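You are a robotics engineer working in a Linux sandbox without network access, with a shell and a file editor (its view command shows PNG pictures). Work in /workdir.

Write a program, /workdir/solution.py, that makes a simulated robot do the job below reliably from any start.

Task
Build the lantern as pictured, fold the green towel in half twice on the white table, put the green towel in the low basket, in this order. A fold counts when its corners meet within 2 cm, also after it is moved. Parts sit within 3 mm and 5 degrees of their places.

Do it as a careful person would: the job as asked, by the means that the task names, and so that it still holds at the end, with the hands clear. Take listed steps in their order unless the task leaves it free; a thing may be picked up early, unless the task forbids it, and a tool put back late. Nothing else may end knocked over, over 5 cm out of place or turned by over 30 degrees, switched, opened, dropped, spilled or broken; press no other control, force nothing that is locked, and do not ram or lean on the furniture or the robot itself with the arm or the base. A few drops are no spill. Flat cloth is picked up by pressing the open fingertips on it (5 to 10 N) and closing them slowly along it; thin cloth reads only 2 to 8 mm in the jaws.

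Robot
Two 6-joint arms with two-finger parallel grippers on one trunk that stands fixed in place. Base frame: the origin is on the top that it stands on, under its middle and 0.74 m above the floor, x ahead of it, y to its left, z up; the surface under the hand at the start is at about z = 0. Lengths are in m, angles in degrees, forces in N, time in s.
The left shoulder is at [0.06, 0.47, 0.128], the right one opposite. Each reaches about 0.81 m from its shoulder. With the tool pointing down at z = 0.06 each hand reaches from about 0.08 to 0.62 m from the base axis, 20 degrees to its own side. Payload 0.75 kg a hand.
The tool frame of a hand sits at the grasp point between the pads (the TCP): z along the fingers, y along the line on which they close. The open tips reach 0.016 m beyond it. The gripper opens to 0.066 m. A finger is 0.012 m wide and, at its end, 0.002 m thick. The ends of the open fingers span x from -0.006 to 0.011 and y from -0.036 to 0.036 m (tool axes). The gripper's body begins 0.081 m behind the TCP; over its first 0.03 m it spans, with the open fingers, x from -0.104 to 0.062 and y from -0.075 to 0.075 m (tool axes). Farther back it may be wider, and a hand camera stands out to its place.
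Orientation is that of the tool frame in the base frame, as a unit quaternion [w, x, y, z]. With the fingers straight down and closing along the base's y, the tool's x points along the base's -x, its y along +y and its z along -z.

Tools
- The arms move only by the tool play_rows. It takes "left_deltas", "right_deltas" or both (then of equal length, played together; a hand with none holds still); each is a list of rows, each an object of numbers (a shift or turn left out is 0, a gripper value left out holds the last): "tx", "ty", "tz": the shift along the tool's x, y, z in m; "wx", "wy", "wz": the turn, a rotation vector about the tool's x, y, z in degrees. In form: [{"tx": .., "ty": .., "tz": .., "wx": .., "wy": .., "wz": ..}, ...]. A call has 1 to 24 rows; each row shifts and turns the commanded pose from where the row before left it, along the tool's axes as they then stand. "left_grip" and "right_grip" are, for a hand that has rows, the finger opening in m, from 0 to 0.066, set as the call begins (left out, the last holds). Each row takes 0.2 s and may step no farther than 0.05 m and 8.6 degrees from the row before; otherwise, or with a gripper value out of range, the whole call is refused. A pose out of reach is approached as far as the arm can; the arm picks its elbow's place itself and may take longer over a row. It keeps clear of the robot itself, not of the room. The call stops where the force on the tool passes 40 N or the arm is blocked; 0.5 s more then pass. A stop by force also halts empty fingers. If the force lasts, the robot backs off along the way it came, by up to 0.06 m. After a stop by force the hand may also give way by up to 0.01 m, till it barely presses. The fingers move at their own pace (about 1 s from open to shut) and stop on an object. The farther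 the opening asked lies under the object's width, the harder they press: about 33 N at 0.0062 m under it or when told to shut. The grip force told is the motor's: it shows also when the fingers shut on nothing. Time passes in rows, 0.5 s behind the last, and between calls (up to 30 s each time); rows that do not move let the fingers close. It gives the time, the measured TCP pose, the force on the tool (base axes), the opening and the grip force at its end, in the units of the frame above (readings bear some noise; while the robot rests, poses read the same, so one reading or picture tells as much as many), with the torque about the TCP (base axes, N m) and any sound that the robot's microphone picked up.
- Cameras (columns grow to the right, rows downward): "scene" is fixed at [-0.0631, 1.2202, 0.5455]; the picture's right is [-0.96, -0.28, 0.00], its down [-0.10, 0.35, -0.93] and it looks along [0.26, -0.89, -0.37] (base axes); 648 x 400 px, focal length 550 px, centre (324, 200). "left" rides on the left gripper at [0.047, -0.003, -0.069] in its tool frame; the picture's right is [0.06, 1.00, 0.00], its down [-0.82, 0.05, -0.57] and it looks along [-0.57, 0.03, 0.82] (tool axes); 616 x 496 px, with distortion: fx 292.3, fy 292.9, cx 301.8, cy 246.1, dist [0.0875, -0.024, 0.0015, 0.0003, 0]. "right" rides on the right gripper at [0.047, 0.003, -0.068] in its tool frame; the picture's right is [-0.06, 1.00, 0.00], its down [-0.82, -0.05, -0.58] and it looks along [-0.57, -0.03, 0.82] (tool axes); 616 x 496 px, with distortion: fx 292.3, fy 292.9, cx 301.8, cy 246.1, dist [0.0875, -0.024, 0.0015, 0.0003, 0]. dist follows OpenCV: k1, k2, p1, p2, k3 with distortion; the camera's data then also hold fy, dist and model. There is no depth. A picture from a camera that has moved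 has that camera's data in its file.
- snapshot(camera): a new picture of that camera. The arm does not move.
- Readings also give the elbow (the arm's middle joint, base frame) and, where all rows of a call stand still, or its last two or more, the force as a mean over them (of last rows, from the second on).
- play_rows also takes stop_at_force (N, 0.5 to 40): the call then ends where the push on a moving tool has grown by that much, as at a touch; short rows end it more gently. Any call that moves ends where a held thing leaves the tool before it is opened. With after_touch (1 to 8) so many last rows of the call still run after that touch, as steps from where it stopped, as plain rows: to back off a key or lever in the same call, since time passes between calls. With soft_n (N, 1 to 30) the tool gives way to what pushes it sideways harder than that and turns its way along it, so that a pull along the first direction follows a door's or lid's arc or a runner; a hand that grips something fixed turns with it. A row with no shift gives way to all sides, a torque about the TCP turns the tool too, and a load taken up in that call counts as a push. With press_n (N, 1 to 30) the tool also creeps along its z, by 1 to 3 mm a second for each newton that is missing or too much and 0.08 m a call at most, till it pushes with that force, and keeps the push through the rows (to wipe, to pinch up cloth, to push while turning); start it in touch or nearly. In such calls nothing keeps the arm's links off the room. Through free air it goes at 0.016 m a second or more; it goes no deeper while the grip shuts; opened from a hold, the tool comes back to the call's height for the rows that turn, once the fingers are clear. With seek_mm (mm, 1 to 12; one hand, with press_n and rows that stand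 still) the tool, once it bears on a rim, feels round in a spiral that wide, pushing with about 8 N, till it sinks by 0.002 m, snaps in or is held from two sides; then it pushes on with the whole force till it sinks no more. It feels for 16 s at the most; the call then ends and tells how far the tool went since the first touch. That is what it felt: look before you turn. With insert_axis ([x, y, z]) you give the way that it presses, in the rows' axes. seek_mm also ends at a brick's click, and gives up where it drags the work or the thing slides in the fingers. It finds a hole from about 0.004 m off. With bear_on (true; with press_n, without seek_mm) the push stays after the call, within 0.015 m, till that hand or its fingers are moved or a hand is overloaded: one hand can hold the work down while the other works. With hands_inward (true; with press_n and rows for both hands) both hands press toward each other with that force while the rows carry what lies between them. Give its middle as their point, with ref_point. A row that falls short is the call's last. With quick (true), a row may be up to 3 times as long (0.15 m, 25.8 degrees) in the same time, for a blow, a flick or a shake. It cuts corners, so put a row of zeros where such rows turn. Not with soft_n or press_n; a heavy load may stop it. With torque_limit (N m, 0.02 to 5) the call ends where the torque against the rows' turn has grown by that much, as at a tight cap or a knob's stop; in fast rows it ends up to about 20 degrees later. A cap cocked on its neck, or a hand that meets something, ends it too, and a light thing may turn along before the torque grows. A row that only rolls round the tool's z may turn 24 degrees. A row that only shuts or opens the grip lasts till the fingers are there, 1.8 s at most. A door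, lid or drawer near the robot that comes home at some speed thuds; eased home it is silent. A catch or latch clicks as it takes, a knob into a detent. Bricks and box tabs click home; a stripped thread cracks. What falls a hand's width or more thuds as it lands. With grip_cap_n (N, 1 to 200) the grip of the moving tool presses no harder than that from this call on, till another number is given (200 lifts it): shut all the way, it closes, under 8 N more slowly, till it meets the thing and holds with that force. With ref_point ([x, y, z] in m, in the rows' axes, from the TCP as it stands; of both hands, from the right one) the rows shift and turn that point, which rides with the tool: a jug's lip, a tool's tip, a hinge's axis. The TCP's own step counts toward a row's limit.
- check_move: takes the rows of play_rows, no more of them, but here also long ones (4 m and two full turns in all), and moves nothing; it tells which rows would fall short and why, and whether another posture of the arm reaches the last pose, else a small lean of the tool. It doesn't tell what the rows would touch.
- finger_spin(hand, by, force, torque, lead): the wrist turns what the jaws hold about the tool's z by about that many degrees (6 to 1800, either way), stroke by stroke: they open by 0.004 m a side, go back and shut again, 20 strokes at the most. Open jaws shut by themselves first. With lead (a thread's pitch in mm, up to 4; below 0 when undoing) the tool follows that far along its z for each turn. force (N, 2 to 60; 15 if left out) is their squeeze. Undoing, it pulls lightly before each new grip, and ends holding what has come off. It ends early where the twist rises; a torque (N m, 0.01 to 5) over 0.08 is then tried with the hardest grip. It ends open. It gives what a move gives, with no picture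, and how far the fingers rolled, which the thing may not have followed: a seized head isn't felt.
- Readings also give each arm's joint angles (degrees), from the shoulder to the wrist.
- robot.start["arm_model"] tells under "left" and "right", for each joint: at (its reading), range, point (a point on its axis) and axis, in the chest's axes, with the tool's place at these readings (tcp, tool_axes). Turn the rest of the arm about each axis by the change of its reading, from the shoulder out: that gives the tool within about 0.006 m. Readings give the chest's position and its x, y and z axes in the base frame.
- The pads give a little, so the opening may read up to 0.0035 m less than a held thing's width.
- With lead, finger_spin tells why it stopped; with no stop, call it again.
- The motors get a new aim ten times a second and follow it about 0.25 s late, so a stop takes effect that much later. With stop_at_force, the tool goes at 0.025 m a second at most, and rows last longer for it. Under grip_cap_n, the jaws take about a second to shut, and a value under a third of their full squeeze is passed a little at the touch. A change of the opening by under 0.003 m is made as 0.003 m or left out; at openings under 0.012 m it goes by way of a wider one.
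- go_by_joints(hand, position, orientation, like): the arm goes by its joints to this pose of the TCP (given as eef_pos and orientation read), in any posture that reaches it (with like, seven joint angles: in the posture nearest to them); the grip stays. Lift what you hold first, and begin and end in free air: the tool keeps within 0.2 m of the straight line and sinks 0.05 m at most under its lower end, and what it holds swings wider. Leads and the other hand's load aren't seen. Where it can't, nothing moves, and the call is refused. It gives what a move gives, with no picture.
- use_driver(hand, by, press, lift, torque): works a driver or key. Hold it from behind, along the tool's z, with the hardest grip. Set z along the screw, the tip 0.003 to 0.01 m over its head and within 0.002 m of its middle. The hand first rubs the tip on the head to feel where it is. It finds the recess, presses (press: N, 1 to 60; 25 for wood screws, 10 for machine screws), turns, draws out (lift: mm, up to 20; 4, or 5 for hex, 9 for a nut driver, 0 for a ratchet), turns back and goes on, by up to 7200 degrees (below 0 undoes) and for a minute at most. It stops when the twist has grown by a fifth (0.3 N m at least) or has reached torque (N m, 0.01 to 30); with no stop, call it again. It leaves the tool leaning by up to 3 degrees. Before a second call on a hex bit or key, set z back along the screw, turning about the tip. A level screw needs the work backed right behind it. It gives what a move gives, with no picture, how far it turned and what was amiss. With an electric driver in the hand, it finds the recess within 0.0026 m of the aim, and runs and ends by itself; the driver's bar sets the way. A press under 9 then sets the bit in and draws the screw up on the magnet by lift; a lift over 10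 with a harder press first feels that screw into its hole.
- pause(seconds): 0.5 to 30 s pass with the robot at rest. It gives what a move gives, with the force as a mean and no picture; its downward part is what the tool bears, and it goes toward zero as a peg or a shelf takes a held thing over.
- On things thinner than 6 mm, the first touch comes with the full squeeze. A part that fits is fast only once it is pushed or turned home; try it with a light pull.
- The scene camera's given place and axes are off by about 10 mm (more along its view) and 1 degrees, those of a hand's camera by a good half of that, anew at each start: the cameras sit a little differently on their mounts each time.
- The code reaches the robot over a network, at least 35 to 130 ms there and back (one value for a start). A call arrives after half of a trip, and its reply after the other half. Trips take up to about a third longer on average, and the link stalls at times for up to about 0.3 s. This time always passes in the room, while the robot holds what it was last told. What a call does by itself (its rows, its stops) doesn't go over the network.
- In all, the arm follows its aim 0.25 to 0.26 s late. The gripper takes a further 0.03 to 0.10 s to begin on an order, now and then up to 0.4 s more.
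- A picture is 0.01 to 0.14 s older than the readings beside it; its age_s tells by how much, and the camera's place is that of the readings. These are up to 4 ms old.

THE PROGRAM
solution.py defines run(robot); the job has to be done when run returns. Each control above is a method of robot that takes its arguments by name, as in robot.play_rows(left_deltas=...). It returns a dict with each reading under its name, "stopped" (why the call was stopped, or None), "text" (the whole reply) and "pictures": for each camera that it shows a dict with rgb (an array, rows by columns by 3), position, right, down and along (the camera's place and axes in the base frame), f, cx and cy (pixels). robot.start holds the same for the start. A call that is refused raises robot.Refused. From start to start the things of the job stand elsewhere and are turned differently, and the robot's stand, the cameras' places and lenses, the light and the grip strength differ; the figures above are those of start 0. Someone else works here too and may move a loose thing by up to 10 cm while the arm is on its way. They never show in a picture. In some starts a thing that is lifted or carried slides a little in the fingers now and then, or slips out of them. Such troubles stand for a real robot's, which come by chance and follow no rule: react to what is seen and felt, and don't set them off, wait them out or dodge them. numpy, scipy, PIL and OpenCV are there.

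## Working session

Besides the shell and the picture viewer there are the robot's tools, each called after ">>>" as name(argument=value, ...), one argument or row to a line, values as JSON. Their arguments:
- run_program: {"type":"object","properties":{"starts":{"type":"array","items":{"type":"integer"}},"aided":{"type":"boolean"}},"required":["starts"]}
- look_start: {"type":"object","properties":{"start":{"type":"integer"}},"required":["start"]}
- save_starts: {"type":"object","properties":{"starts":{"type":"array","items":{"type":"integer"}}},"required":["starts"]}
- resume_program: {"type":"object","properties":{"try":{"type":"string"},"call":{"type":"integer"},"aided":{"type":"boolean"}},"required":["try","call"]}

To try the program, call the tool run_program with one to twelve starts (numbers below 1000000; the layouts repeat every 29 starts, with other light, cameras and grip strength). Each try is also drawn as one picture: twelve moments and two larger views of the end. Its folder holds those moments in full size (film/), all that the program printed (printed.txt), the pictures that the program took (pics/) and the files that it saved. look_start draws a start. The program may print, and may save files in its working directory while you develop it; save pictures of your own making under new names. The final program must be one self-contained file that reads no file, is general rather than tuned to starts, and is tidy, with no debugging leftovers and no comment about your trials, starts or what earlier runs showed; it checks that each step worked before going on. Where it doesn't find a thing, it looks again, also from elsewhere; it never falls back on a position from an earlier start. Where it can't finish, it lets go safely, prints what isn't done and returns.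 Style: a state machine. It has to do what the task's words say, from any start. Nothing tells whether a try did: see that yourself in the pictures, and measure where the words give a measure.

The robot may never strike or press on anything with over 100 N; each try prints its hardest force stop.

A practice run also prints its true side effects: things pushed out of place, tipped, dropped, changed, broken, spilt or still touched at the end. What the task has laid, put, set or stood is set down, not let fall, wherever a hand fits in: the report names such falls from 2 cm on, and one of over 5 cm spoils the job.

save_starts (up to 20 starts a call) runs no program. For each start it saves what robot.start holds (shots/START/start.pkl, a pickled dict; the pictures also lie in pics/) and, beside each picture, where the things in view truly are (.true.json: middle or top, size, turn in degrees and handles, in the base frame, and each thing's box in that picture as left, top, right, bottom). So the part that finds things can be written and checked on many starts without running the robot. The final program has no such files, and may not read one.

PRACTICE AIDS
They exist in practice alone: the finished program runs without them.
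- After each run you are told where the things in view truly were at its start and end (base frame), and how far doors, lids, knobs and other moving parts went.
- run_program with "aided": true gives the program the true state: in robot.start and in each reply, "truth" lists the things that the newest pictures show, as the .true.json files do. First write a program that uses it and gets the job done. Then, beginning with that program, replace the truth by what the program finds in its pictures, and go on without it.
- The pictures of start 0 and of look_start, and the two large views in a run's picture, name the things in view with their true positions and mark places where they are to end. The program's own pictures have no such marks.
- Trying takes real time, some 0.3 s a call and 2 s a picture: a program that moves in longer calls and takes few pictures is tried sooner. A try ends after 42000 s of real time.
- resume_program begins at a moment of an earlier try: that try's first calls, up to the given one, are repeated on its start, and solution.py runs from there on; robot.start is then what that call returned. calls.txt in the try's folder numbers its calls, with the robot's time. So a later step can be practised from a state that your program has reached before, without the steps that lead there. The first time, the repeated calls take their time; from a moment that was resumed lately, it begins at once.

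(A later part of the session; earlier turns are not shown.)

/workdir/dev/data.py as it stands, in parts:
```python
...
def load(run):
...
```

>>> run_program(
  starts=[3],
)

```text
start 3: the program ran to its end; ended at 225 s after 169 calls; force stops 0; side effects: none; picture: runs/007_start3/film.png
truly, at the start (base frame, m): lantern foot middle [0.16, 0.188, 0.015], turned -140.0 degrees; lantern cup middle [0.196, 0.399, 0.007], turned -122.0 degrees; lantern tealight middle [0.301, 0.423, 0.009], turned 57.0 degrees; lantern glass middle [0.573, 0.171, 0.035], turned -159.0 degrees; lantern band middle [0.435, 0.295, 0.008], turned 22.0 degrees; lantern crown middle [0.373, 0.164, 0.013], turned -96.0 degrees; green towel middle [0.371, -0.112, 0.004], its own corners [[0.238, -0.346, 0.003], [0.378, -0.221, 0.008], [0.489, 0.13, 0.003], [0.402, -0.053, 0.008]], 81% lying open; white table top [0.35, -0.1, 0.0], turned -90.0 degrees; low basket top [0.398, -0.463, 0.004], turned -91.0 degrees; leaflet middle [0.647, -0.104, 0.133], turned -94.0 degrees; laundry powder box middle [0.7, 0.25, 0.118], turned -90.0 degrees; low basket middle [0.398, -0.463, 0.034], turned -91.0 degrees; parts bin middle [0.65, 0.46, 0.063], turned -90.0 degrees
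truly, at the end (base frame, m): lantern foot middle [0.16, 0.188, 0.015], turned -140.0 degrees; lantern cup middle [0.196, 0.399, 0.007], turned -122.0 degrees; lantern tealight middle [0.301, 0.423, 0.009], turned 57.0 degrees; lantern glass middle [0.573, 0.171, 0.035], turned -159.0 degrees; lantern band middle [0.435, 0.295, 0.008], turned 22.0 degrees; lantern crown middle [0.373, 0.164, 0.013], turned -96.0 degrees; green towel middle [0.371, -0.112, 0.004], its own corners [[0.238, -0.346, 0.003], [0.378, -0.221, 0.008], [0.489, 0.13, 0.003], [0.402, -0.053, 0.008]], 81% lying open; white table top [0.35, -0.1, 0.0], turned -90.0 degrees; low basket top [0.398, -0.463, 0.004], turned -91.0 degrees; low basket middle [0.398, -0.463, 0.034], turned -91.0 degrees; parts bin middle [0.395, -0.66, 0.063], turned -90.0 degrees; lid middle [0.7, -0.45, 0.249], turned -90.0 degrees; parts bin middle [0.65, 0.46, 0.063], turned -90.0 degrees; fabric softener middle [0.7, -0.45, 0.132], turned -90.0 degrees; laundry powder box middle [0.7, 0.25, 0.118], turned -90.0 degrees; parts bin middle [0.65, -0.66, 0.063], turned -90.0 degrees
 0.11 -0.51 -0.17] []
2 0.48 push 1.4/-3.9 1.7/-3.0 1.3/-2.5 1.2/-0.8 1.1/-10.2 1.1/-10.3
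byj t 77.5 0.7s None [ -2.88   0.51 -20.5 ] [-0.06  1.82  1.06 -0.01 -0.32  0.05] []
2 0.48 backoff 1.4/-4.5 1.8/-7.9 0.4/-2.8 0.8/0.7 0.3/-0.6 0.4/-0.4
byj t 87.4 0.7s None [  0.63  -1.71 -12.2 ] [-0.15  1.78 -0.2   0.01 -0.02 -0.03] []
3 0.42 dither 2.1/-3.6 3.8/-8.8 0.3/-2.8 0.3/0.5 0.7/0.6 0.1/0.7
byj t 99.4 0.8s None [ -2.87   1.79 -16.4 ] [-0.01  1.6   0.91 -0.   -0.12 -0.  ] []
3 0.42 push 2.3/-3.7 2.6/-4.0 1.5/-2.2 1.2/-1.3 1.0/-2.9 0.9/-2.2
byj t 105.1 0.8s None [ -2.87   1.29 -17.1 ] [ 0.    1.73  0.86 -0.15 -0.12  0.04] []
3 0.42 backoff 1.9/-3.6 1.6/-7.7 0.5/-1.8 1.2/-0.7 0.2/-0.5 0.2/1.6
byj t 115.2 0.8s None [-2.65  2.53 -7.8 ] [ 0.05  0.19  1.2  -0.01 -0.3  -0.14] []
4 0.48 dither 1.3/-8.0 2.3/-11.2 2.0/-6.5 1.9/2.8 1.5/1.7 1.3/0.2
byj t 127.0 0.8s None [ -2.75   1.23 -15.4 ] [-0.09  0.99  1.36  0.03 -0.65 -0.03] []
4 0.48 push 2.2/-3.8 2.6/-4.4 2.4/-4.2 2.2/-3.3 2.1/-2.8 2.3/-2.7
byj t 132.8 0.6s None [ -2.75   0.63 -14.9 ] [-0.17  1.25  0.85  0.06 -0.15  0.15] []
4 0.48 backoff 1.7/-4.3 2.2/-9.2 0.2/-2.3 1.3/1.0 0.5/-0.4 0.7/-1.1
byj t 143.5 1.2s None [-0.24 -0.61 -2.8 ] [-0.3   0.92 -0.15  0.15  0.3  -0.07] []
5 0.22 dither 2.8/-2.7 3.6/-4.4 1.3/-0.2 1.9/0.7 0.7/0.2 1.3/0.3
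byj t 155.4 0.6s None [-3.04  1.99 -8.1 ] [ 0.12  0.75  1.04  0.09 -0.38  0.25] []
5 0.22 push 2.6/-4.3 2.1/-2.3 1.6/-1.6 1.2/-1.2 1.0/-1.2 0.9/-1.0
byj t 161.3 0.6s None [-2.84  1.39 -7.6 ] [-0.11  0.82  0.89  0.2  -0.27 -0.12] []
5 0.22 backoff 1.7/-3.1 1.9/-3.4 0.6/-0.5 0.9/-0.4 0.8/-0.4 1.3/0.7
byj t 171.1 0.7s None [-3.88  1.1  -8.8 ] [-0.15  0.7   1.21  0.12 -0.49  0.03] []
6 0.23 dither 2.6/-2.6 3.2/-3.1 0.7/-1.4 1.1/0.9 0.5/0.7 0.8/-0.3
byj t 182.9 0.6s None [-3.88  0.6  -8.3 ] [-0.23  0.86  0.98  0.08 -0.2  -0.17] []
6 0.23 push 2.3/-4.2 1.8/-2.7 1.2/-1.9 1.0/-1.7 0.9/-0.8 0.6/-0.7
byj t 188.8 0.6s None [-2.68  0.7  -7.8 ] [-0.12  1.05  0.72  0.08 -0.14 -0.05] []
6 0.23 backoff 2.0/-3.0 1.2/-3.8 1.1/-1.9 0.8/0.4 1.0/-0.2 0.7/0.3
byj t 198.8 0.7s None [-3.28  2.53 -5.3 ] [ 0.21 -0.01  1.07 -0.04 -0.36  0.02] []
7 0.27 dither 3.0/-3.2 3.1/-4.9 1.2/-0.2 1.5/-0.6 0.7/0.0 0.9/-0.4
byj t 210.6 0.6s None [-3.78  1.03 -9.7 ] [-0.12  1.01  1.01 -0.06 -0.26  0.05] []
7 0.27 push 1.6/-3.7 1.6/-2.7 1.5/-2.3 1.4/-2.0 1.6/-1.8 1.2/-1.6
byj t 216.4 0.6s None [-3.48  1.83 -9.6 ] [-0.16  0.8   1.18  0.25 -0.51 -0.08] []
7 0.27 backoff 2.1/-4.1 1.4/-4.4 0.9/-0.1 1.4/-0.7 0.3/-0.4 0.6/-0.2
```

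```bash
cd /workdir; head -18 runs/007_start3/printed.txt | cut -c1-200; head -22 runs/007_start3/calls.txt | tr '\n' ';'
```

```text
byj t 1.7 1.2s None [ 1.3  1.3 -4.3] [0.03 0.88 0.03 0.31 0.1  0.04] []
byj t 3.1 1.0s None [-0.33 -0.94 -5.1 ] [-0.22  1.03 -0.04  0.04  0.1  -0.33] []
0 0.30 dither 2.6/-5.4 3.3/-6.2 0.5/0.7 1.9/0.8 0.6/-0.7 0.1/-0.9
byj t 14.9 0.6s None [ -3.03   2.06 -10.6 ] [ 0.05  1.09  1.01 -0.03 -0.32  0.21] []
0 0.30 push 2.4/-4.5 2.6/-4.3 1.6/-3.6 1.3/-2.5 1.1/-1.8 0.7/-1.2
byj t 20.8 0.6s None [ -3.13   2.06 -10.8 ] [ 0.04  1.09  1.05 -0.03 -0.36  0.2 ] []
0 0.30 backoff 2.3/-5.0 1.8/-6.1 1.3/-0.5 1.7/1.0 0.4/-0.7 1.1/-0.3
byj t 31.2 1.2s None [ 1.69 -0.91 -2.8 ] [ 0.31  0.75 -0.03  0.   -0.31 -0.08] []
1 0.22 dither 2.1/-3.5 3.8/-3.8 0.4/-0.6 0.8/0.8 0.1/-0.3 1.3/-0.1
byj t 43.0 0.9s None [-0.91  3.49 -7.6 ] [ 0.07  0.82  0.88  0.06 -0.14 -0.17] []
1 0.22 push 2.1/-3.9 2.5/-3.7 2.1/-1.7 1.3/-1.5 0.9/-1.3 0.8/-1.2
byj t 48.8 0.7s None [-1.21  3.49 -8.1 ] [-0.17  0.62  1.13  0.26 -0.48  0.04] []
1 0.22 backoff 1.5/-2.7 1.6/-4.2 0.6/0.0 0.4/-0.1 0.4/0.6 0.4/-0.9
byj t 59.7 1.4s None [-3.08  2.41 -7.1 ] [ 0.16  0.05  1.29 -0.05 -0.42  0.05] []
2 0.48 dither 3.0/-8.5 2.7/-10.6 1.3/-3.8 1.8/0.8 0.8/-1.3 1.2/0.5
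byj t 71.7 0.8s None [ -2.98   1.21 -15.8 ] [-0.04  1.11  1.29  0.11 -0.51 -0.17] []
2 0.48 push 1.4/-3.9 1.7/-3.0 1.3/-2.5 1.2/-0.8 1.1/-10.2 1.1/-10.3
byj t 77.5 0.7s None [ -2.88   0.51 -20.5 ] [-0.06  1.82  1.06 -0.01 -0.32  0.05] []
1 1.7 s go_by_joints;2 3.1 s go_by_joints;3 4.3 s play_rows;4 6.2 s play_rows;5 8.2 s play_rows;6 10.1 s play_rows;7 12.1 s play_rows;8 14.0 s play_rows;9 14.9 s go_by_joints;10 16.1 s play_rows;11 16.9 s play_rows;12 17.7 s play_rows;13 18.4 s play_rows;14 19.2 s play_rows;15 19.9 s play_rows;16 20.8 s go_by_joints;17 22.0 s play_rows;18 23.5 s play_rows;19 25.1 s play_rows;20 26.6 s play_rows;21 28.2 s play_rows;22 29.7 s play_rows;
```

```bash
cd /workdir; ls; ls src dev runs; cat src/10_geometry.py src/20_camera.py
```

```text
dev
out
pics
runs
shots
solution.py
src
start0
dev:
base0.py
cal1.py
cal2.py
cal3.py
cal4.py
cal5.py
cal6.py
data.py
exp_fine.py
kin0.py
montage.py
truth.py
vis0.py

runs:
003_start3
004_start3
005_start3
006_start13
006_start42
006_start71
007_start3

src:
10_geometry.py
20_camera.py
30_arm.py
"""Builds the candle lantern, folds the green towel twice and lays it in the low basket.

Both arms read their own place a few degrees wrong, so each one first calibrates itself
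from what its hand camera sees. A state machine (class Job) then does the steps in order
and checks each of them by eye or by touch before it goes on.
"""
import cv2
import numpy as np
from scipy.optimize import least_squares
from scipy.spatial.transform import Rotation

MM = 0.001
UP = np.array([0.0, 0.0, 1.0])


class Trouble(Exception):
    """A step has not worked; the state machine decides what follows."""


# ---------------------------------------------------------------- geometry

def unit(v):
    return v / np.maximum(np.linalg.norm(v, axis=-1, keepdims=True), 1e-12)


def length(v):
    return float(np.linalg.norm(v))


def at_height(xy, z):
    return np.array([xy[0], xy[1], z])


def heading(v):
    return float(np.degrees(np.arctan2(v[1], v[0])))


def direction(degrees):
    return np.array([np.cos(np.radians(degrees)), np.sin(np.radians(degrees)), 0.0])


def wrapped(degrees):
    return (degrees + 180) % 360 - 180


def about_y(degrees):
    c, s = np.cos(np.radians(degrees)), np.sin(np.radians(degrees))
    return np.array([[c, 0, s], [0, 1, 0], [-s, 0, c]])


def about_z(degrees):
    c, s = np.cos(np.radians(degrees)), np.sin(np.radians(degrees))
    return np.array([[c, -s, 0], [s, c, 0], [0, 0, 1]])


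def turned(vector):
    """Rotation matrix of a rotation vector in degrees."""
    return cv2.Rodrigues(np.radians(np.asarray(vector, float)))[0]


def turn_of(R):
    """Rotation vector in degrees of a rotation matrix."""
    return np.degrees(Rotation.from_matrix(R).as_rotvec())


def hand_axes(yaw, lean=0.0):
    """Fingers down, the camera looking toward `yaw`, the tips leaning that way by `lean`."""
    return about_z(yaw) @ about_y(180 - lean)


class Pose:
    def __init__(self, p=(0, 0, 0), R=None):
        self.p = np.array(p, float)
        self.R = np.eye(3) if R is None else R

    @staticmethod
    def of(vector):
        """From a shift in mm and a rotation vector in degrees."""
        return Pose(np.asarray(vector[:3]) * MM, turned(vector[3:]))

    def __mul__(self, other):
        return Pose(self.p + self.R @ other.p, self.R @ other.R)

    def inverse(self):
        return Pose(-self.p @ self.R, self.R.T)

    def outward(self, points):
        return points @ self.R.T + self.p

    def inward(self, points):
        return (points - self.p) @ self.R

    def shifted(self, shift):
        return Pose(self.p + shift, self.R)

    def toward(self, other, share):
        return Pose(self.p + (other.p - self.p) * share, self.R @ turned(turn_of(self.R.T @ other.R) * share))

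    def tilt(self):
        return float(np.degrees(np.arccos(np.clip(self.R[2, 2], -1, 1))))


# ---------------------------------------------------------------- pictures

def sample(image, pixels):
    pixels = np.asarray(pixels, np.float32)
    if pixels.ndim == 2:
        return sample(image, pixels[:, None])[:, 0]
    return cv2.remap(image, pixels[..., 0], pixels[..., 1], cv2.INTER_LINEAR, borderMode=cv2.BORDER_REPLICATE)


def blurred(image, sigma):
    return cv2.GaussianBlur(image, (0, 0), sigma)


def disc(radius):
    return cv2.getStructuringElement(cv2.MORPH_ELLIPSE, (2 * radius + 1, 2 * radius + 1))


def find_steps(image, pixels, normals, reach):
    """The steepest rise of `image` along each normal: its place and its share of the brightness there."""
    steps = np.arange(-reach - 1, reach + 1.01, 0.5)
    profile = sample(image, pixels[:, None] + normals[:, None] * steps[:, None])
    rise = profile[:, 2:] - profile[:, :-2]
    best, rows = rise[:, 1:-1].argmax(1) + 1, np.arange(len(pixels))
    before, peak, after = rise[rows, best - 1], rise[rows, best], rise[rows, best + 1]
    offset = steps[best + 1] + 0.25 * (before - after) / np.minimum(before - 2 * peak + after, -1e-9)
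    contrast = peak / (np.abs(profile[rows, best + 1]) + 0.01) * ((peak >= before) & (peak >= after))
    return pixels + normals * np.clip(offset, -reach, reach)[:, None], contrast


# Outline of a finger as its camera sees it (mm, tool frame, y from the pad outward):
# the far edge, the end and the near edge.
FINGER_EDGES = np.array([[[-20.56, 4.87, -33.32], [-1.90, -0.36, 16.0]],
                         [[-1.48, -0.14, 16.0], [6.24, -0.10, 16.0]],
                         [[7.20, 4.14, 13.89], [16.44, 20.54, -28.34]]])


def finger_points(points, side, opening):
    return (np.asarray(points) * MM + [0, opening / 2, 0]) * [1, side, 1]


class View:
    """A picture of a hand camera, with the readings that tell where it was taken from."""

    def __init__(self, picture, arm):
        self.arm, self.joints, self.opening = arm, arm.joints, arm.opening
        self.focal = np.array([picture["f"], picture["fy"]])
        self.centre = np.array([picture["cx"], picture["cy"]]) - 0.5
        self.lens = np.array(picture["dist"], float)
        self.light = blurred((picture["rgb"].astype(np.float32) / 255) ** 2.2, 0.7)
        self.height, self.width = self.light.shape[:2]
        bright = self.light[self.light[..., 1] >= np.percentile(self.light[..., 1], 85)]
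        self.light /= np.median(bright, axis=0)
        self.place()

    def place(self):
        """Takes the camera's pose and the fingers' outline from the arm's present calibration."""
        self.tool = self.arm.true_pose(self.joints)
        self.camera = self.tool * self.arm.mount
        far, end, near = FINGER_EDGES
        outline = np.array([far[0] + (far[0] - far[1]) * 0.6, far[1], near[0] + [-1, -4.5, 3], near[1],
                            near[1] + [4, 15, -6], near[1] + [4, 70, -6], [-20, 70, -50]])
        outline = np.vstack([np.linspace(a, b, 8) for a, b in zip(outline, np.roll(outline, -1, 0))])
        fingers = np.zeros((self.height, self.width), np.uint8)
        for side in (1, -1):
            points = self.arm.mount.inward(finger_points(outline, side, self.opening))
            cv2.fillPoly(fingers, [np.int32(self.pixels(points))], 1)
        self.clear = 1 - cv2.dilate(fingers, disc(5)).astype(np.float32)
        self.clear[:3] = self.clear[-3:] = self.clear[:, :3] = self.clear[:, -3:] = 0

    def pixels(self, points):
        """Pixels of points in the camera's frame."""
        depth = np.maximum(points[..., 2], 1e-3)
        x, y = points[..., 0] / depth, points[..., 1] / depth
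        k1, k2, p1, p2, k3 = self.lens
        r2 = np.minimum(x * x + y * y, 2.2)
        gain = 1 + r2 * (k1 + r2 * (k2 + r2 * k3))
        bent = [x * gain + 2 * p1 * x * y + p2 * (r2 + 2 * x * x), y * gain + p1 * (r2 + 2 * y * y) + 2 * p2 * x * y]
        return np.clip(np.stack(bent, -1) * self.focal + self.centre, -1e4, 1e4)

    def project(self, points):
        return self.pixels(self.camera.inward(points))

    def shows(self, pixels):
        return sample(self.clear, pixels) > 0.99

    def from_above(self, chart, z=0.0):
        """The picture laid on the level z as a chart, and where that is valid."""
        pixels = self.project(chart.points(z))
        return sample(self.light, pixels), self.shows(pixels)


class Chart:
    """A grid on the table; rows run along x, columns along y."""

    def __init__(self, low, high, step):
        self.low, self.step = np.array(low[:2], float), step
        self.shape = tuple(np.ceil((np.array(high[:2]) - self.low) / step).astype(int))

    def points(self, z=0.0):
        xy = self.place(np.moveaxis(np.indices(self.shape), 0, -1))
        return np.dstack([xy, np.full(self.shape, z)])

    def place(self, cells):
        return self.low + np.asarray(cells) * self.step

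    def cell(self, points):
        return (np.asarray(points)[..., :2] - self.low) / self.step

    def lookup(self, image, points):
        return sample(image.astype(np.float32), self.cell(points)[..., ::-1])


def find_mount(views, nominal):
    """Where the camera sits on the hand, from the outline of the open fingers."""
    view = views[0]
    image = np.ascontiguousarray(np.max([v.light[..., 1] for v in views], axis=0))

    def outline(start):
        shares = [np.linspace(start, 0.94, 24), np.linspace(0.25, 0.75, 6), np.linspace(0.06, 1 - start, 24)]
        points = np.vstack([a + (b - a) * s[:, None] for (a, b), s in zip(FINGER_EDGES, shares)])
        ahead = points + np.vstack([np.tile(unit(b - a), (len(s), 1)) for (a, b), s in zip(FINGER_EDGES, shares)])
        both = [np.vstack([finger_points(p, side, view.opening) for side in (1, -1)]) for p in (points, ahead)]
        return both[0], both[1], np.repeat([1, -1], len(points))[:, None]

    def mount(error):
        return Pose(nominal.p + error[:3] * MM, turned(error[3:]) @ nominal.R)

    def drawn(error, points, ahead, sides):
        pixels = view.pixels(mount(error).inward(points))
        along = unit(view.pixels(mount(error).inward(ahead)) - pixels)
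        return pixels, along[:, ::-1] * [1, -1] * sides

    shifts = np.mgrid[-22:23:2, -16:17:2, -22:23:2].reshape(3, -1).T
    tips = outline(0.45)
    normals = drawn(np.zeros(6), *tips)[1]
    pixels = view.pixels(nominal.inward(tips[0][None] - shifts[:, None] * MM))
    bright = blurred(np.clip(image / 0.25, 0, 1), 2.5)
    score = (sample(bright, pixels + 5 * normals) - sample(bright, pixels - 5 * normals)).mean(1)
    error = np.r_[shifts[score.argmax()], 0.0, 0.0, 0.0]
    for start, reach in ((0.45, 9), (0.25, 6), (0.06, 4), (0.06, 2)):
        edges = outline(start)
        pixels, normals = drawn(error, *edges)
        found, contrast = find_steps(image, pixels, normals, reach)
        good = (contrast > 0.3) & (found > 3).all(1) & (found < [view.width - 4, view.height - 4]).all(1)

        def misfit(e):
            gaps = ((drawn(e, *edges)[0] - found) * normals).sum(1)
            return np.r_[gaps[good] / 0.6, e[:3] / 8, e[3:] / 0.7]

        fit = least_squares(misfit, error, loss="cauchy")
        error = fit.x
    if (np.abs(fit.fun[:-6]) < 1).sum() < 55:
        raise Trouble("the fingers do not stand out in the pictures")
    return mount(error)
```

```bash
cd /workdir; cat src/30_arm.py dev/exp_fine.py dev/data.py dev/truth.py dev/montage.py
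```

```text
# ---------------------------------------------------------------- arms

UPPER_ARM, FOREARM, HAND = np.array([0.05955, 0.0, 0.3]), 0.3, 0.1998
JOINT_LIMITS = np.array([[-172, -100, 22, -100, 12, -170], [172, 67, 174, 100, 122, 170]])
FRICTION = np.array([0.25, 0.5, 0.4, 0.25, 0.25, 0.25])    # how far each joint trails its command, degrees
OPEN, TIP = 0.066, 0.016                                   # widest opening; fingertips beyond the TCP


class Arm:
    """One arm: its kinematics, its calibration and its moves. Poses are true poses unless named otherwise."""

    def __init__(self, rig, side):
        self.rig, self.side = rig, side
        start = rig.robot.start
        self.shoulder = np.add(start["arm_model"][side]["point"][1], start["chest position"])
        self.errors = np.zeros(9)          # joint offsets (degrees), shift of the hand on the wrist (mm)
        self.read(start)
        picture = start["pictures"][side]
        axes = Rotation.from_matrix(np.c_[picture["right"], picture["down"], picture["along"]]).as_matrix()
        self.mount = self.read_pose.inverse() * Pose(picture["position"], axes)
        self.command = self.read_pose

    def read(self, reply):
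        w, x, y, z = reply[self.side + "_orientation"]
        self.read_pose = Pose(reply[self.side + "_eef_pos"], Rotation.from_quat([x, y, z, w]).as_matrix())
        self.joints = self.solve(self.read_pose, stretch=True)
        self.opening = reply[self.side + "_gripper_width"]
        self.force = np.array(reply[self.side + "_ft_force"])

    def chain(self, joints):
        upper = about_z(joints[0]) @ about_y(joints[1])
        fore = upper @ about_y(joints[2])
        R = fore @ about_z(joints[3]) @ about_y(joints[4]) @ about_z(joints[5])
        return Pose(self.shoulder + upper @ UPPER_ARM + fore[:, 2] * FOREARM + R[:, 2] * HAND, R)

    def solve(self, pose, stretch=False):
        """Joint angles, elbow up, for a pose as the arm reads it; None beyond its reach."""
        wrist = pose.p - pose.R[:, 2] * HAND - self.shoulder
        upper, skew = length(UPPER_ARM), np.arctan2(UPPER_ARM[0], UPPER_ARM[2])
        cosine = (wrist @ wrist - upper ** 2 - FOREARM ** 2) / (2 * upper * FOREARM)
        if abs(cosine) > 1 and not stretch:
            return None
        bend = np.arccos(np.clip(cosine, -1, 1))
        lift = (np.arctan2(length(wrist[:2]), wrist[2]) - skew
                - np.arctan2(FOREARM * np.sin(bend), upper + FOREARM * np.cos(bend)))
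        waist, lift, elbow = heading(wrist), np.degrees(lift), np.degrees(bend + skew)
        M = (about_z(waist) @ about_y(lift + elbow)).T @ pose.R
        return np.array([waist, lift, elbow, heading(M[:, 2]), np.degrees(np.arccos(np.clip(M[2, 2], -1, 1))),
                         heading([-M[2, 0], M[2, 1]])])

    def true_pose(self, joints, errors=None):
        errors = self.errors if errors is None else errors
        return self.chain(joints + errors[:6]) * Pose(errors[6:] * MM)

    def joints_for(self, pose):
        """The readings at which the hand truly has this pose; None where it cannot."""
        joints = self.solve(pose * Pose(-self.errors[6:] * MM))
        if joints is None:
            return None
        joints = joints - self.errors[:6]
        return joints if (JOINT_LIMITS[0] < joints).all() and (joints < JOINT_LIMITS[1]).all() else None

    def reaches(self, *poses):
        return all(self.joints_for(pose) is not None for pose in poses)

    @property
    def pose(self):
        return self.true_pose(self.joints)

    def bearing(self, point):
        return heading(np.asarray(point)[:2] - self.shoulder[:2])

    def rows_to(self, joints):
        """Rows that take the command to these joint angles."""
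        goal = self.chain(joints)
        whole = self.command.inverse() * goal
        count = int(max(length(whole.p) / 0.048, length(turn_of(whole.R)) / 8.4)) + 1
        start, rows = self.command, []
        for i in range(count):
            pose = start.toward(goal, (i + 1) / count)
            step = self.command.inverse() * pose
            rows.append(dict(zip(("tx", "ty", "tz", "wx", "wy", "wz"), map(float, np.r_[step.p, turn_of(step.R)]))))
            self.command = pose
        return rows

    def look(self):
        return View(self.rig.robot.snapshot(camera=self.side)["pictures"][self.side], self)


class Rig:
    def __init__(self, robot):
        self.robot = robot
        self.left, self.right = Arm(self, "left"), Arm(self, "right")

    def take(self, reply):
        self.left.read(reply)
        self.right.read(reply)
        return reply

def run(robot):
    import time
    np.set_printoptions(precision=2,suppress=True,linewidth=200)
    rig=Rig(robot); a=rig.left; rng=np.random.default_rng(0)
    def byj(a,pose):
        q=Rotation.from_matrix(pose.R).as_quat(); t=time.time()
        r=rig.take(robot.go_by_joints(hand=a.side,position=[float(v) for v in pose.p],orientation=[float(q[3]),*map(float,q[:3])])); a.command=pose
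        print('byj t',r['t'],'%.1fs'%(time.time()-t),r['stopped'],(a.read_pose.p-pose.p)*1e3,a.joints-a.solve(pose),[k for k in r if k not in robot.start])
    def play(qs,still=0):
        rows=[r for q in qs for r in a.rows_to(q)]+[{'tx':0.}]*still
        return rig.take(robot.play_rows(left_deltas=rows))
    byj(rig.right,Pose([0.33,-0.45,0.25],hand_axes(0)))
    def jac(q): return np.stack([(a.chain(q+d*0.01).p-a.chain(q).p)/0.01 for d in np.eye(6)],1)
    for trial in range(8):
        az=rng.uniform(-70,-10); r=rng.uniform(0.22,0.5); T=Pose(a.shoulder*[1,1,0]+direction(az)*r+UP*0.11,hand_axes(az)); qt=a.solve(T)
        for mode in ['dither','push','backoff']:
            byj(a,T.shifted(UP*0.04))
            errs=[]; bias=np.zeros(6)
            q0=a.joints; play([a.solve(T.shifted(UP*0.04*(1-s)))+FRICTION*np.sign(qt-q0)*(np.abs(qt-q0)>0.5) for s in (0.33,0.66,1)]); errs.append((a.read_pose.p-T.p)*1e3)
            c=qt.copy(); gain=np.ones(3)
            for it in range(5):
                e=T.p-a.read_pose.p
                if mode=='dither':
                    if it: c[:3]+=np.linalg.solve(jac(qt)[:,:3],e)
                    play([c+FRICTION*k for k in (2.2,-1.9,1.6,-1.3,1.0,-0.7,0)])
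                elif mode=='push':
                    J=jac(a.joints)[:,:3]; dq=np.linalg.solve(J,e); big=np.abs(dq)*np.linalg.norm(J,axis=0)>0.0003
                    c=a.joints.copy(); c[:3]+=big*(dq+np.sign(dq)*FRICTION[:3]*gain); before=a.joints
                    play([c]); moved=(a.joints-before)[:3]*np.sign(dq)
                    gain=np.where(big&(moved<0.4*np.abs(dq)),gain+0.25,np.where(big&(moved>1.5*np.abs(dq)),gain-0.15,gain))
                else:
                    if it: c[:3]+=0.8*np.linalg.solve(jac(qt)[:,:3],e)
                    s=np.sign(qt-a.solve(T.shifted(UP*0.01))); s[[0,3,5]]=[1,0,0]
                    play([c-s*FRICTION*3,c-s*FRICTION*3,c-s*FRICTION,c+s*FRICTION*0.5,c+s*FRICTION])
                errs.append((a.read_pose.p-T.p)*1e3)
            print(trial,'%.2f'%r,mode,' '.join('%.1f/%.1f'%(length(e[:2]),e[2]) for e in errs))
import pickle, numpy as np
def load(run):
    L=pickle.load(open(f'/workdir/runs/{run}/log.pkl','rb')); out=[]; last=None; cmd=None
    for k,r in L:
        if k=='cmd': cmd=r
        elif k!='snap': last=r
        else:
            for c,p in r['pictures'].items(): out.append(dict(cam=c,pic=p,read=last,cmd=cmd))
    return out
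import json
def truth(s):
    th={}
    for c in ['scene','left','right']:
        try: d=json.load(open(f'/workdir/shots/{s}/pics/000_{c}.true.json'))
        except Exception: continue
        for t in d['things']: th.setdefault(t['name'],t)
    return th
import sys, cv2, numpy as np
def montage(files, cols, out, scale=1.0, labels=None):
    ims=[]
    for i,f in enumerate(files):
        im=cv2.imread(f) if isinstance(f,str) else f
        if scale!=1: im=cv2.resize(im,None,fx=scale,fy=scale,interpolation=cv2.INTER_AREA if scale<1 else cv2.INTER_CUBIC)
        im=im.copy()
        lab=labels[i] if labels else (f if isinstance(f,str) else '')
        cv2.putText(im,str(lab)[-30:],(3,14),cv2.FONT_HERSHEY_SIMPLEX,0.5,(0,255,255),1)
        ims.append(im)
    h=max(i.shape[0] for i in ims); w=max(i.shape[1] for i in ims)
    rows=(len(ims)+cols-1)//cols
    M=np.zeros((rows*h,cols*w,3),np.uint8)
    for i,im in enumerate(ims):
        M[(i//cols)*h:(i//cols)*h+im.shape[0],(i%cols)*w:(i%cols)*w+im.shape[1]]=im
    cv2.imwrite(out,M)
if __name__=='__main__':
    montage(sys.argv[4:],int(sys.argv[1]),sys.argv[3],float(sys.argv[2]))
```

View /workdir/start0/pics/000_scene.png

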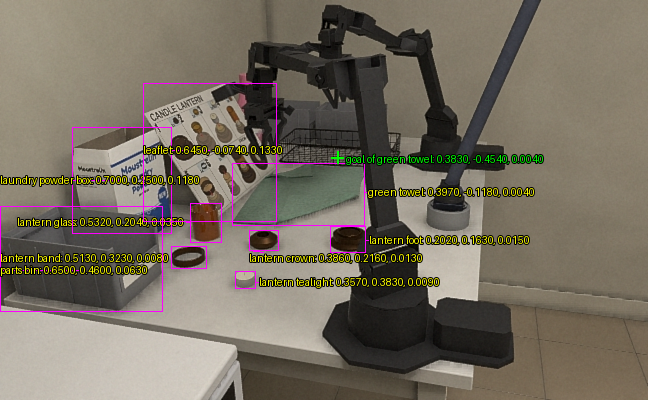

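```bash
cd /workdir; cat shots/0/pics/000_scene.true.json | python3 -c "
import json,sys
d=json.load(sys.stdin)
print({k:v for k,v in d.items() if k!='things'})
for t in d['things']: print(t)
"; cat dev/vis0.py; ls runs/006_start13 runs/006_start13/pics | head -80
```

```text
{'time_s': 0.0}
{'name': 'lantern foot', 'centre': [0.202, 0.163, 0.015], 'size': [0.088, 0.088, 0.03], 'yaw': 112.0, 'tilt': 0, 'foot_top_z': [0.0, 0.03], 'box': [330, 226, 365, 252]}
{'name': 'lantern tealight', 'centre': [0.357, 0.383, 0.009], 'size': [0.038, 0.038, 0.017], 'yaw': 27.0, 'tilt': 0, 'foot_top_z': [0.0, 0.017], 'box': [235, 271, 255, 288]}
{'name': 'lantern glass', 'centre': [0.532, 0.204, 0.035], 'size': [0.062, 0.062, 0.07], 'yaw': 68.0, 'tilt': 0, 'foot_top_z': [0.0, 0.07], 'box': [190, 203, 221, 242]}
{'name': 'lantern band', 'centre': [0.513, 0.323, 0.008], 'size': [0.07, 0.07, 0.016], 'yaw': -103.0, 'tilt': 0, 'foot_top_z': [0.0, 0.016], 'box': [171, 246, 206, 268]}
{'name': 'lantern crown', 'centre': [0.386, 0.216, 0.013], 'size': [0.064, 0.064, 0.025], 'yaw': -1.0, 'tilt': 0, 'foot_top_z': [0.0, 0.025], 'box': [249, 230, 278, 250]}
{'name': 'green towel', 'centre': [0.397, -0.118, 0.004], 'corners': [[0.367, 0.076, 0.003], [0.274, -0.356, 0.003], [0.449, -0.33, 0.013], [0.504, 0.128, 0.003]], 'top_z': 0.018, 'own_corners': [[0.274, -0.356, 0.003], [0.409, -0.228, 0.008], [0.504, 0.128, 0.003], [0.426, -0.059, 0.008]], 'lies_open': 0.81, 'box': [232, 163, 364, 225]}
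{'name': 'white table', 'top': [0.35, -0.1, 0.0], 'size': [1.28, 0.84], 'yaw': -90.0}
{'name': 'low basket', 'top': [0.383, -0.454, 0.004], 'size': [0.182, 0.362], 'yaw': -89.0}
{'name': 'laundry powder box', 'centre': [0.7, 0.25, 0.118], 'size': [0.19, 0.098, 0.235], 'yaw': -90.0, 'tilt': 0, 'foot_top_z': [0.0, 0.235], 'box': [72, 127, 171, 233]}
{'name': 'leaflet', 'centre': [0.645, -0.074, 0.133], 'size': [0.42, 0.193, 0.265], 'yaw': -91.0, 'tilt': 0, 'foot_top_z': [0.0, 0.265], 'box': [143, 83, 276, 221]}
{'name': 'parts bin', 'centre': [0.65, 0.46, 0.063], 'size': [0.15, 0.235, 0.125], 'yaw': -90.0, 'tilt': 0, 'foot_top_z': [0.0, 0.125], 'handles': [[0.536, 0.46, 0.065]], 'box': [0, 206, 162, 311]}
import numpy as np, cv2
from scipy.spatial.transform import Rotation as Rot
from scipy.optimize import least_squares
def unit(v): return v/np.linalg.norm(v,axis=-1,keepdims=True)
class View:
    def __init__(s,pic):
        s.raw=pic['rgb']; s.rgb=cv2.GaussianBlur(pic['rgb'].astype(np.float32),(0,0),0.7)
        s.h,s.w=s.rgb.shape[:2]
        s.f=np.array([pic['f'],pic.get('fy',pic['f'])]); s.c=np.array([pic['cx'],pic['cy']]); s.k=np.array(pic.get('dist',np.zeros(5)),float)
        s.pos=np.array(pic['position'],float); s.R=Rot.from_matrix(np.c_[pic['right'],pic['down'],pic['along']]).as_matrix()
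    def pix(s,X):
        z=np.maximum(X[...,2],1e-4); x,y=X[...,0]/z,X[...,1]/z; r2=np.minimum(x*x+y*y,2.5); k=s.k
        g=1+r2*(k[0]+r2*(k[1]+r2*k[4]))
        return np.stack([x*g+2*k[2]*x*y+k[3]*(r2+2*x*x),y*g+k[2]*(r2+2*y*y)+2*k[3]*x*y],-1)*s.f+s.c
    def rays(s,uv):
        K=np.array([[s.f[0],0,s.c[0]],[0,s.f[1],s.c[1]],[0,0,1]])
        xy=cv2.undistortPointsIter(np.asarray(uv,float).reshape(-1,1,2),K,s.k,None,None,(3,20,1e-6)).reshape(-1,2)
        return np.c_[xy,np.ones(len(xy))]
    def inside(s,uv,m=3): return (uv[...,0]>m)&(uv[...,1]>m)&(uv[...,0]<s.w-1-m)&(uv[...,1]<s.h-1-m)
def sample(img,uv):
    uv=uv.astype(np.float32)
    if uv.ndim==2: return sample(img,uv[:,None])[:,0]
    return cv2.remap(img,uv[...,0],uv[...,1],cv2.INTER_LINEAR,borderMode=cv2.BORDER_REPLICATE)
class Shape:
    def __init__(s,outer,inner,rims):
        s.outer=np.array(outer,float)/1e3; s.inner=np.array(inner,float)/1e3; s.rims=np.array(rims,float)/1e3
        H=s.outer[-1,1]; zs=np.r_[np.arange(0,H,0.0008),s.outer[:,1]-1e-6,s.outer[:,1]+1e-6,s.inner[:,1]+1e-6]
        s.z=np.unique(np.clip(zs,0,H)); s.ro=np.interp(s.z,s.outer[:,1]+np.arange(len(s.outer))*1e-9,s.outer[:,0]); s.ri=np.interp(s.z,s.inner[:,1]+np.arange(len(s.inner))*1e-9,s.inner[:,0])
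    def hit(s,eye,P):
        D=P-eye; t=(s.z[None]-eye[2])/D[:,2:3]
        r=np.hypot(eye[0]+D[:,0:1]*t,eye[1]+D[:,1:2]*t)
        return ((r<=s.ro)&(r>=s.ri)&(t>0))
    def outline(s,eye,n=72):
        th=np.arange(n)*2*np.pi/n; u=np.c_[np.cos(th),np.sin(th),0*th]
        P=[];N=[];I=[];TH=[]
        for i,(r,z,side) in enumerate(s.rims):
            p=u*r+[0,0,z]; o=p+u*np.sign(side)*0.0003
            keep=~s.hit(eye,o).any(1)
            P.append(p[keep]);N.append(o[keep]);I.append(np.full(keep.sum(),i));TH.append(u[keep])
        return np.vstack(P),np.vstack(N),np.concatenate(I),np.vstack(TH)
SH0={
 'foot':Shape([(44,0),(44,3),(30,12),(30,16),(36,21),(36,24),(27.5,24),(27.5,30)],[(0,0),(0,24),(23,24),(23,30)],[(44,0,1),(44,3,1),(36,24,1),(27.5,30,1)]),
 'cup':Shape([(22.5,0),(22.5,14)],[(0,0),(0,2),(19.7,2),(19.7,14)],[(22.5,0,1),(22.5,14,1)]),
 'tealight':Shape([(19,0),(19,14)],[(0,0),(0,14)],[(19,14,1)]),
 'glass':Shape([(31,0),(31,70)],[(0,0),(0,70)],[(31,0,1),(31,70,1)]),
 'band':Shape([(35,0),(35,16)],[(32,0),(32,16)],[(35,0,1),(35,16,1),(32,0,-1),(32,16,-1)]),
 'crown':Shape([(27,0),(27,5),(32,5),(32,15),(20,25)],[(0,0),(0,25)],[(32,5,1),(32,15,1),(20,25,1)]),
}
def finger_mask(v):
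    g=v.rgb.max(2); sat=(v.rgb[...,0]-v.rgb[...,2])/(g+5)
    ref=np.percentile(g,70)
    m=((g<0.42*ref)&(sat<0.33)).astype(np.uint8)
    m=cv2.morphologyEx(m,cv2.MORPH_OPEN,np.ones((9,9),np.uint8))
    return cv2.dilate(m,np.ones((11,11),np.uint8))
def measure(v,name,shape,pos,Rc,c,reach,shift=None):
    """part upright at world c, camera (pos,Rc)"""
    eye=pos-c
    P,N,I,U=shape.outline(eye)
    if name=='tealight':
        th=np.arange(72)*2*np.pi/72; U=np.c_[np.cos(th),np.sin(th),0*th]; P=U*shape.rims[0,0]+[0,0,shape.rims[0,1]]; N=P+U*0.0003; I=np.zeros(72,int)
    uv=v.pix((P-eye)@Rc); T=np.c_[-U[:,1],U[:,0],0*U[:,0]]
    t=unit(v.pix((P+T*1e-4-eye)@Rc)-uv); n=np.c_[t[:,1],-t[:,0]]
    n*=np.sign(((v.pix((N-eye)@Rc)-uv)*n).sum(1))[:,None]
    ok=v.inside(uv,4)&(((P-eye)@Rc)[:,2]>0.02)
    uv,n,I,U=uv[ok],n[ok],I[ok],U[ok]
    if len(uv)<10: return None
    if not hasattr(v,'fm'): v.fm=finger_mask(v)
    img=v.rgb[...,2] if name!='tealight' else -v.rgb[...,0]
    img=np.ascontiguousarray(img)
    if shift:
        lg=np.log(np.abs(cv2.GaussianBlur(img,(0,0),1.5))+15)*(1 if name!='tealight' else -1)
        gx=cv2.Sobel(lg,cv2.CV_32F,1,0)/8; gy=cv2.Sobel(lg,cv2.CV_32F,0,1)/8; m=np.hypot(gx,gy)+0.02; gx/=m; gy/=m
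        gx[v.fm>0]=0; gy[v.fm>0]=0
        d=np.stack(np.meshgrid(np.arange(-shift,shift+1,1.5),np.arange(-shift,shift+1,1.5)),-1).reshape(-1,2)
        best=None
        for sc in (0.92,0.96,1,1.04,1.08):
            u2=(uv-uv.mean(0))*sc+uv.mean(0)
            q=u2[None]+d[:,None]; S=((sample(gx,q)*n[:,0]+sample(gy,q)*n[:,1])*v.inside(q)).mean(1)
            if best is None or S.max()>best[0]: best=(S.max(),u2+d[S.argmax()])
        if best[0]<0.35: return None
        uv=best[1]
    s=np.arange(-reach-1,reach+1.01,0.5); prof=sample(img,uv[:,None]+n[:,None]*s[None,:,None])
    g=prof[:,2:]-prof[:,:-2]; s=s[1:-1]
    k=g[:,1:-1].argmax(1)+1; i=np.arange(len(k)); a,b,cc=g[i,k-1],g[i,k],g[i,k+1]
    off=s[k]+0.5*0.5*(a-cc)/np.minimum(a-2*b+cc,-1e-6)
    e=uv+n*off[:,None]
    ok=(b>3)&(b>=a)&(b>=cc)&v.inside(e,3)&(sample(v.fm,e)==0)
    if ok.sum()<12: return None
    return dict(e=e[ok],n=n[ok],I=I[ok],U=U[ok],g=b[ok])
def resid(v,m,rims,pos,Rc,c):
    P=m['U']*rims[m['I'],0:1]+np.c_[np.zeros((len(m['I']),2)),rims[m['I'],1]]+c
    return ((v.pix((P-pos)@Rc)-m['e'])*m['n']).sum(1)
runs/006_start13:
calls.txt
film
film.png
log.pkl
pics
printed.txt
solution.py

runs/006_start13/pics:
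000_left.json
000_left.png
000_right.json
000_right.png
000_scene.json
000_scene.png
005_left.json
005_left.png
007_left.json
007_left.png
010_left.json
010_left.png
012_left.json
012_left.png
015_left.json
015_left.png
017_left.json
017_left.png
020_left.json
020_left.png
022_left.json
022_left.png
025_left.json
025_left.png
027_left.json
027_left.png
030_left.json
030_left.png
032_left.json
032_left.png
035_left.json
035_left.png
037_left.json
037_left.png
040_left.json
040_left.png
042_left.json
042_left.png
045_left.json
045_left.png
047_left.json
047_left.png
050_left.json
050_left.png
052_left.json
052_left.png
055_left.json
055_left.png
058_left.json
058_left.png
060_left.json
060_left.png
063_left.json
063_left.png
065_left.json
065_left.png
068_left.json
068_left.png
070_left.json
070_left.png
073_left.json
073_left.png
075_left.json
075_left.png
078_left.json
078_left.png
080_left.json
080_left.png
082_left.json
082_left.png
```

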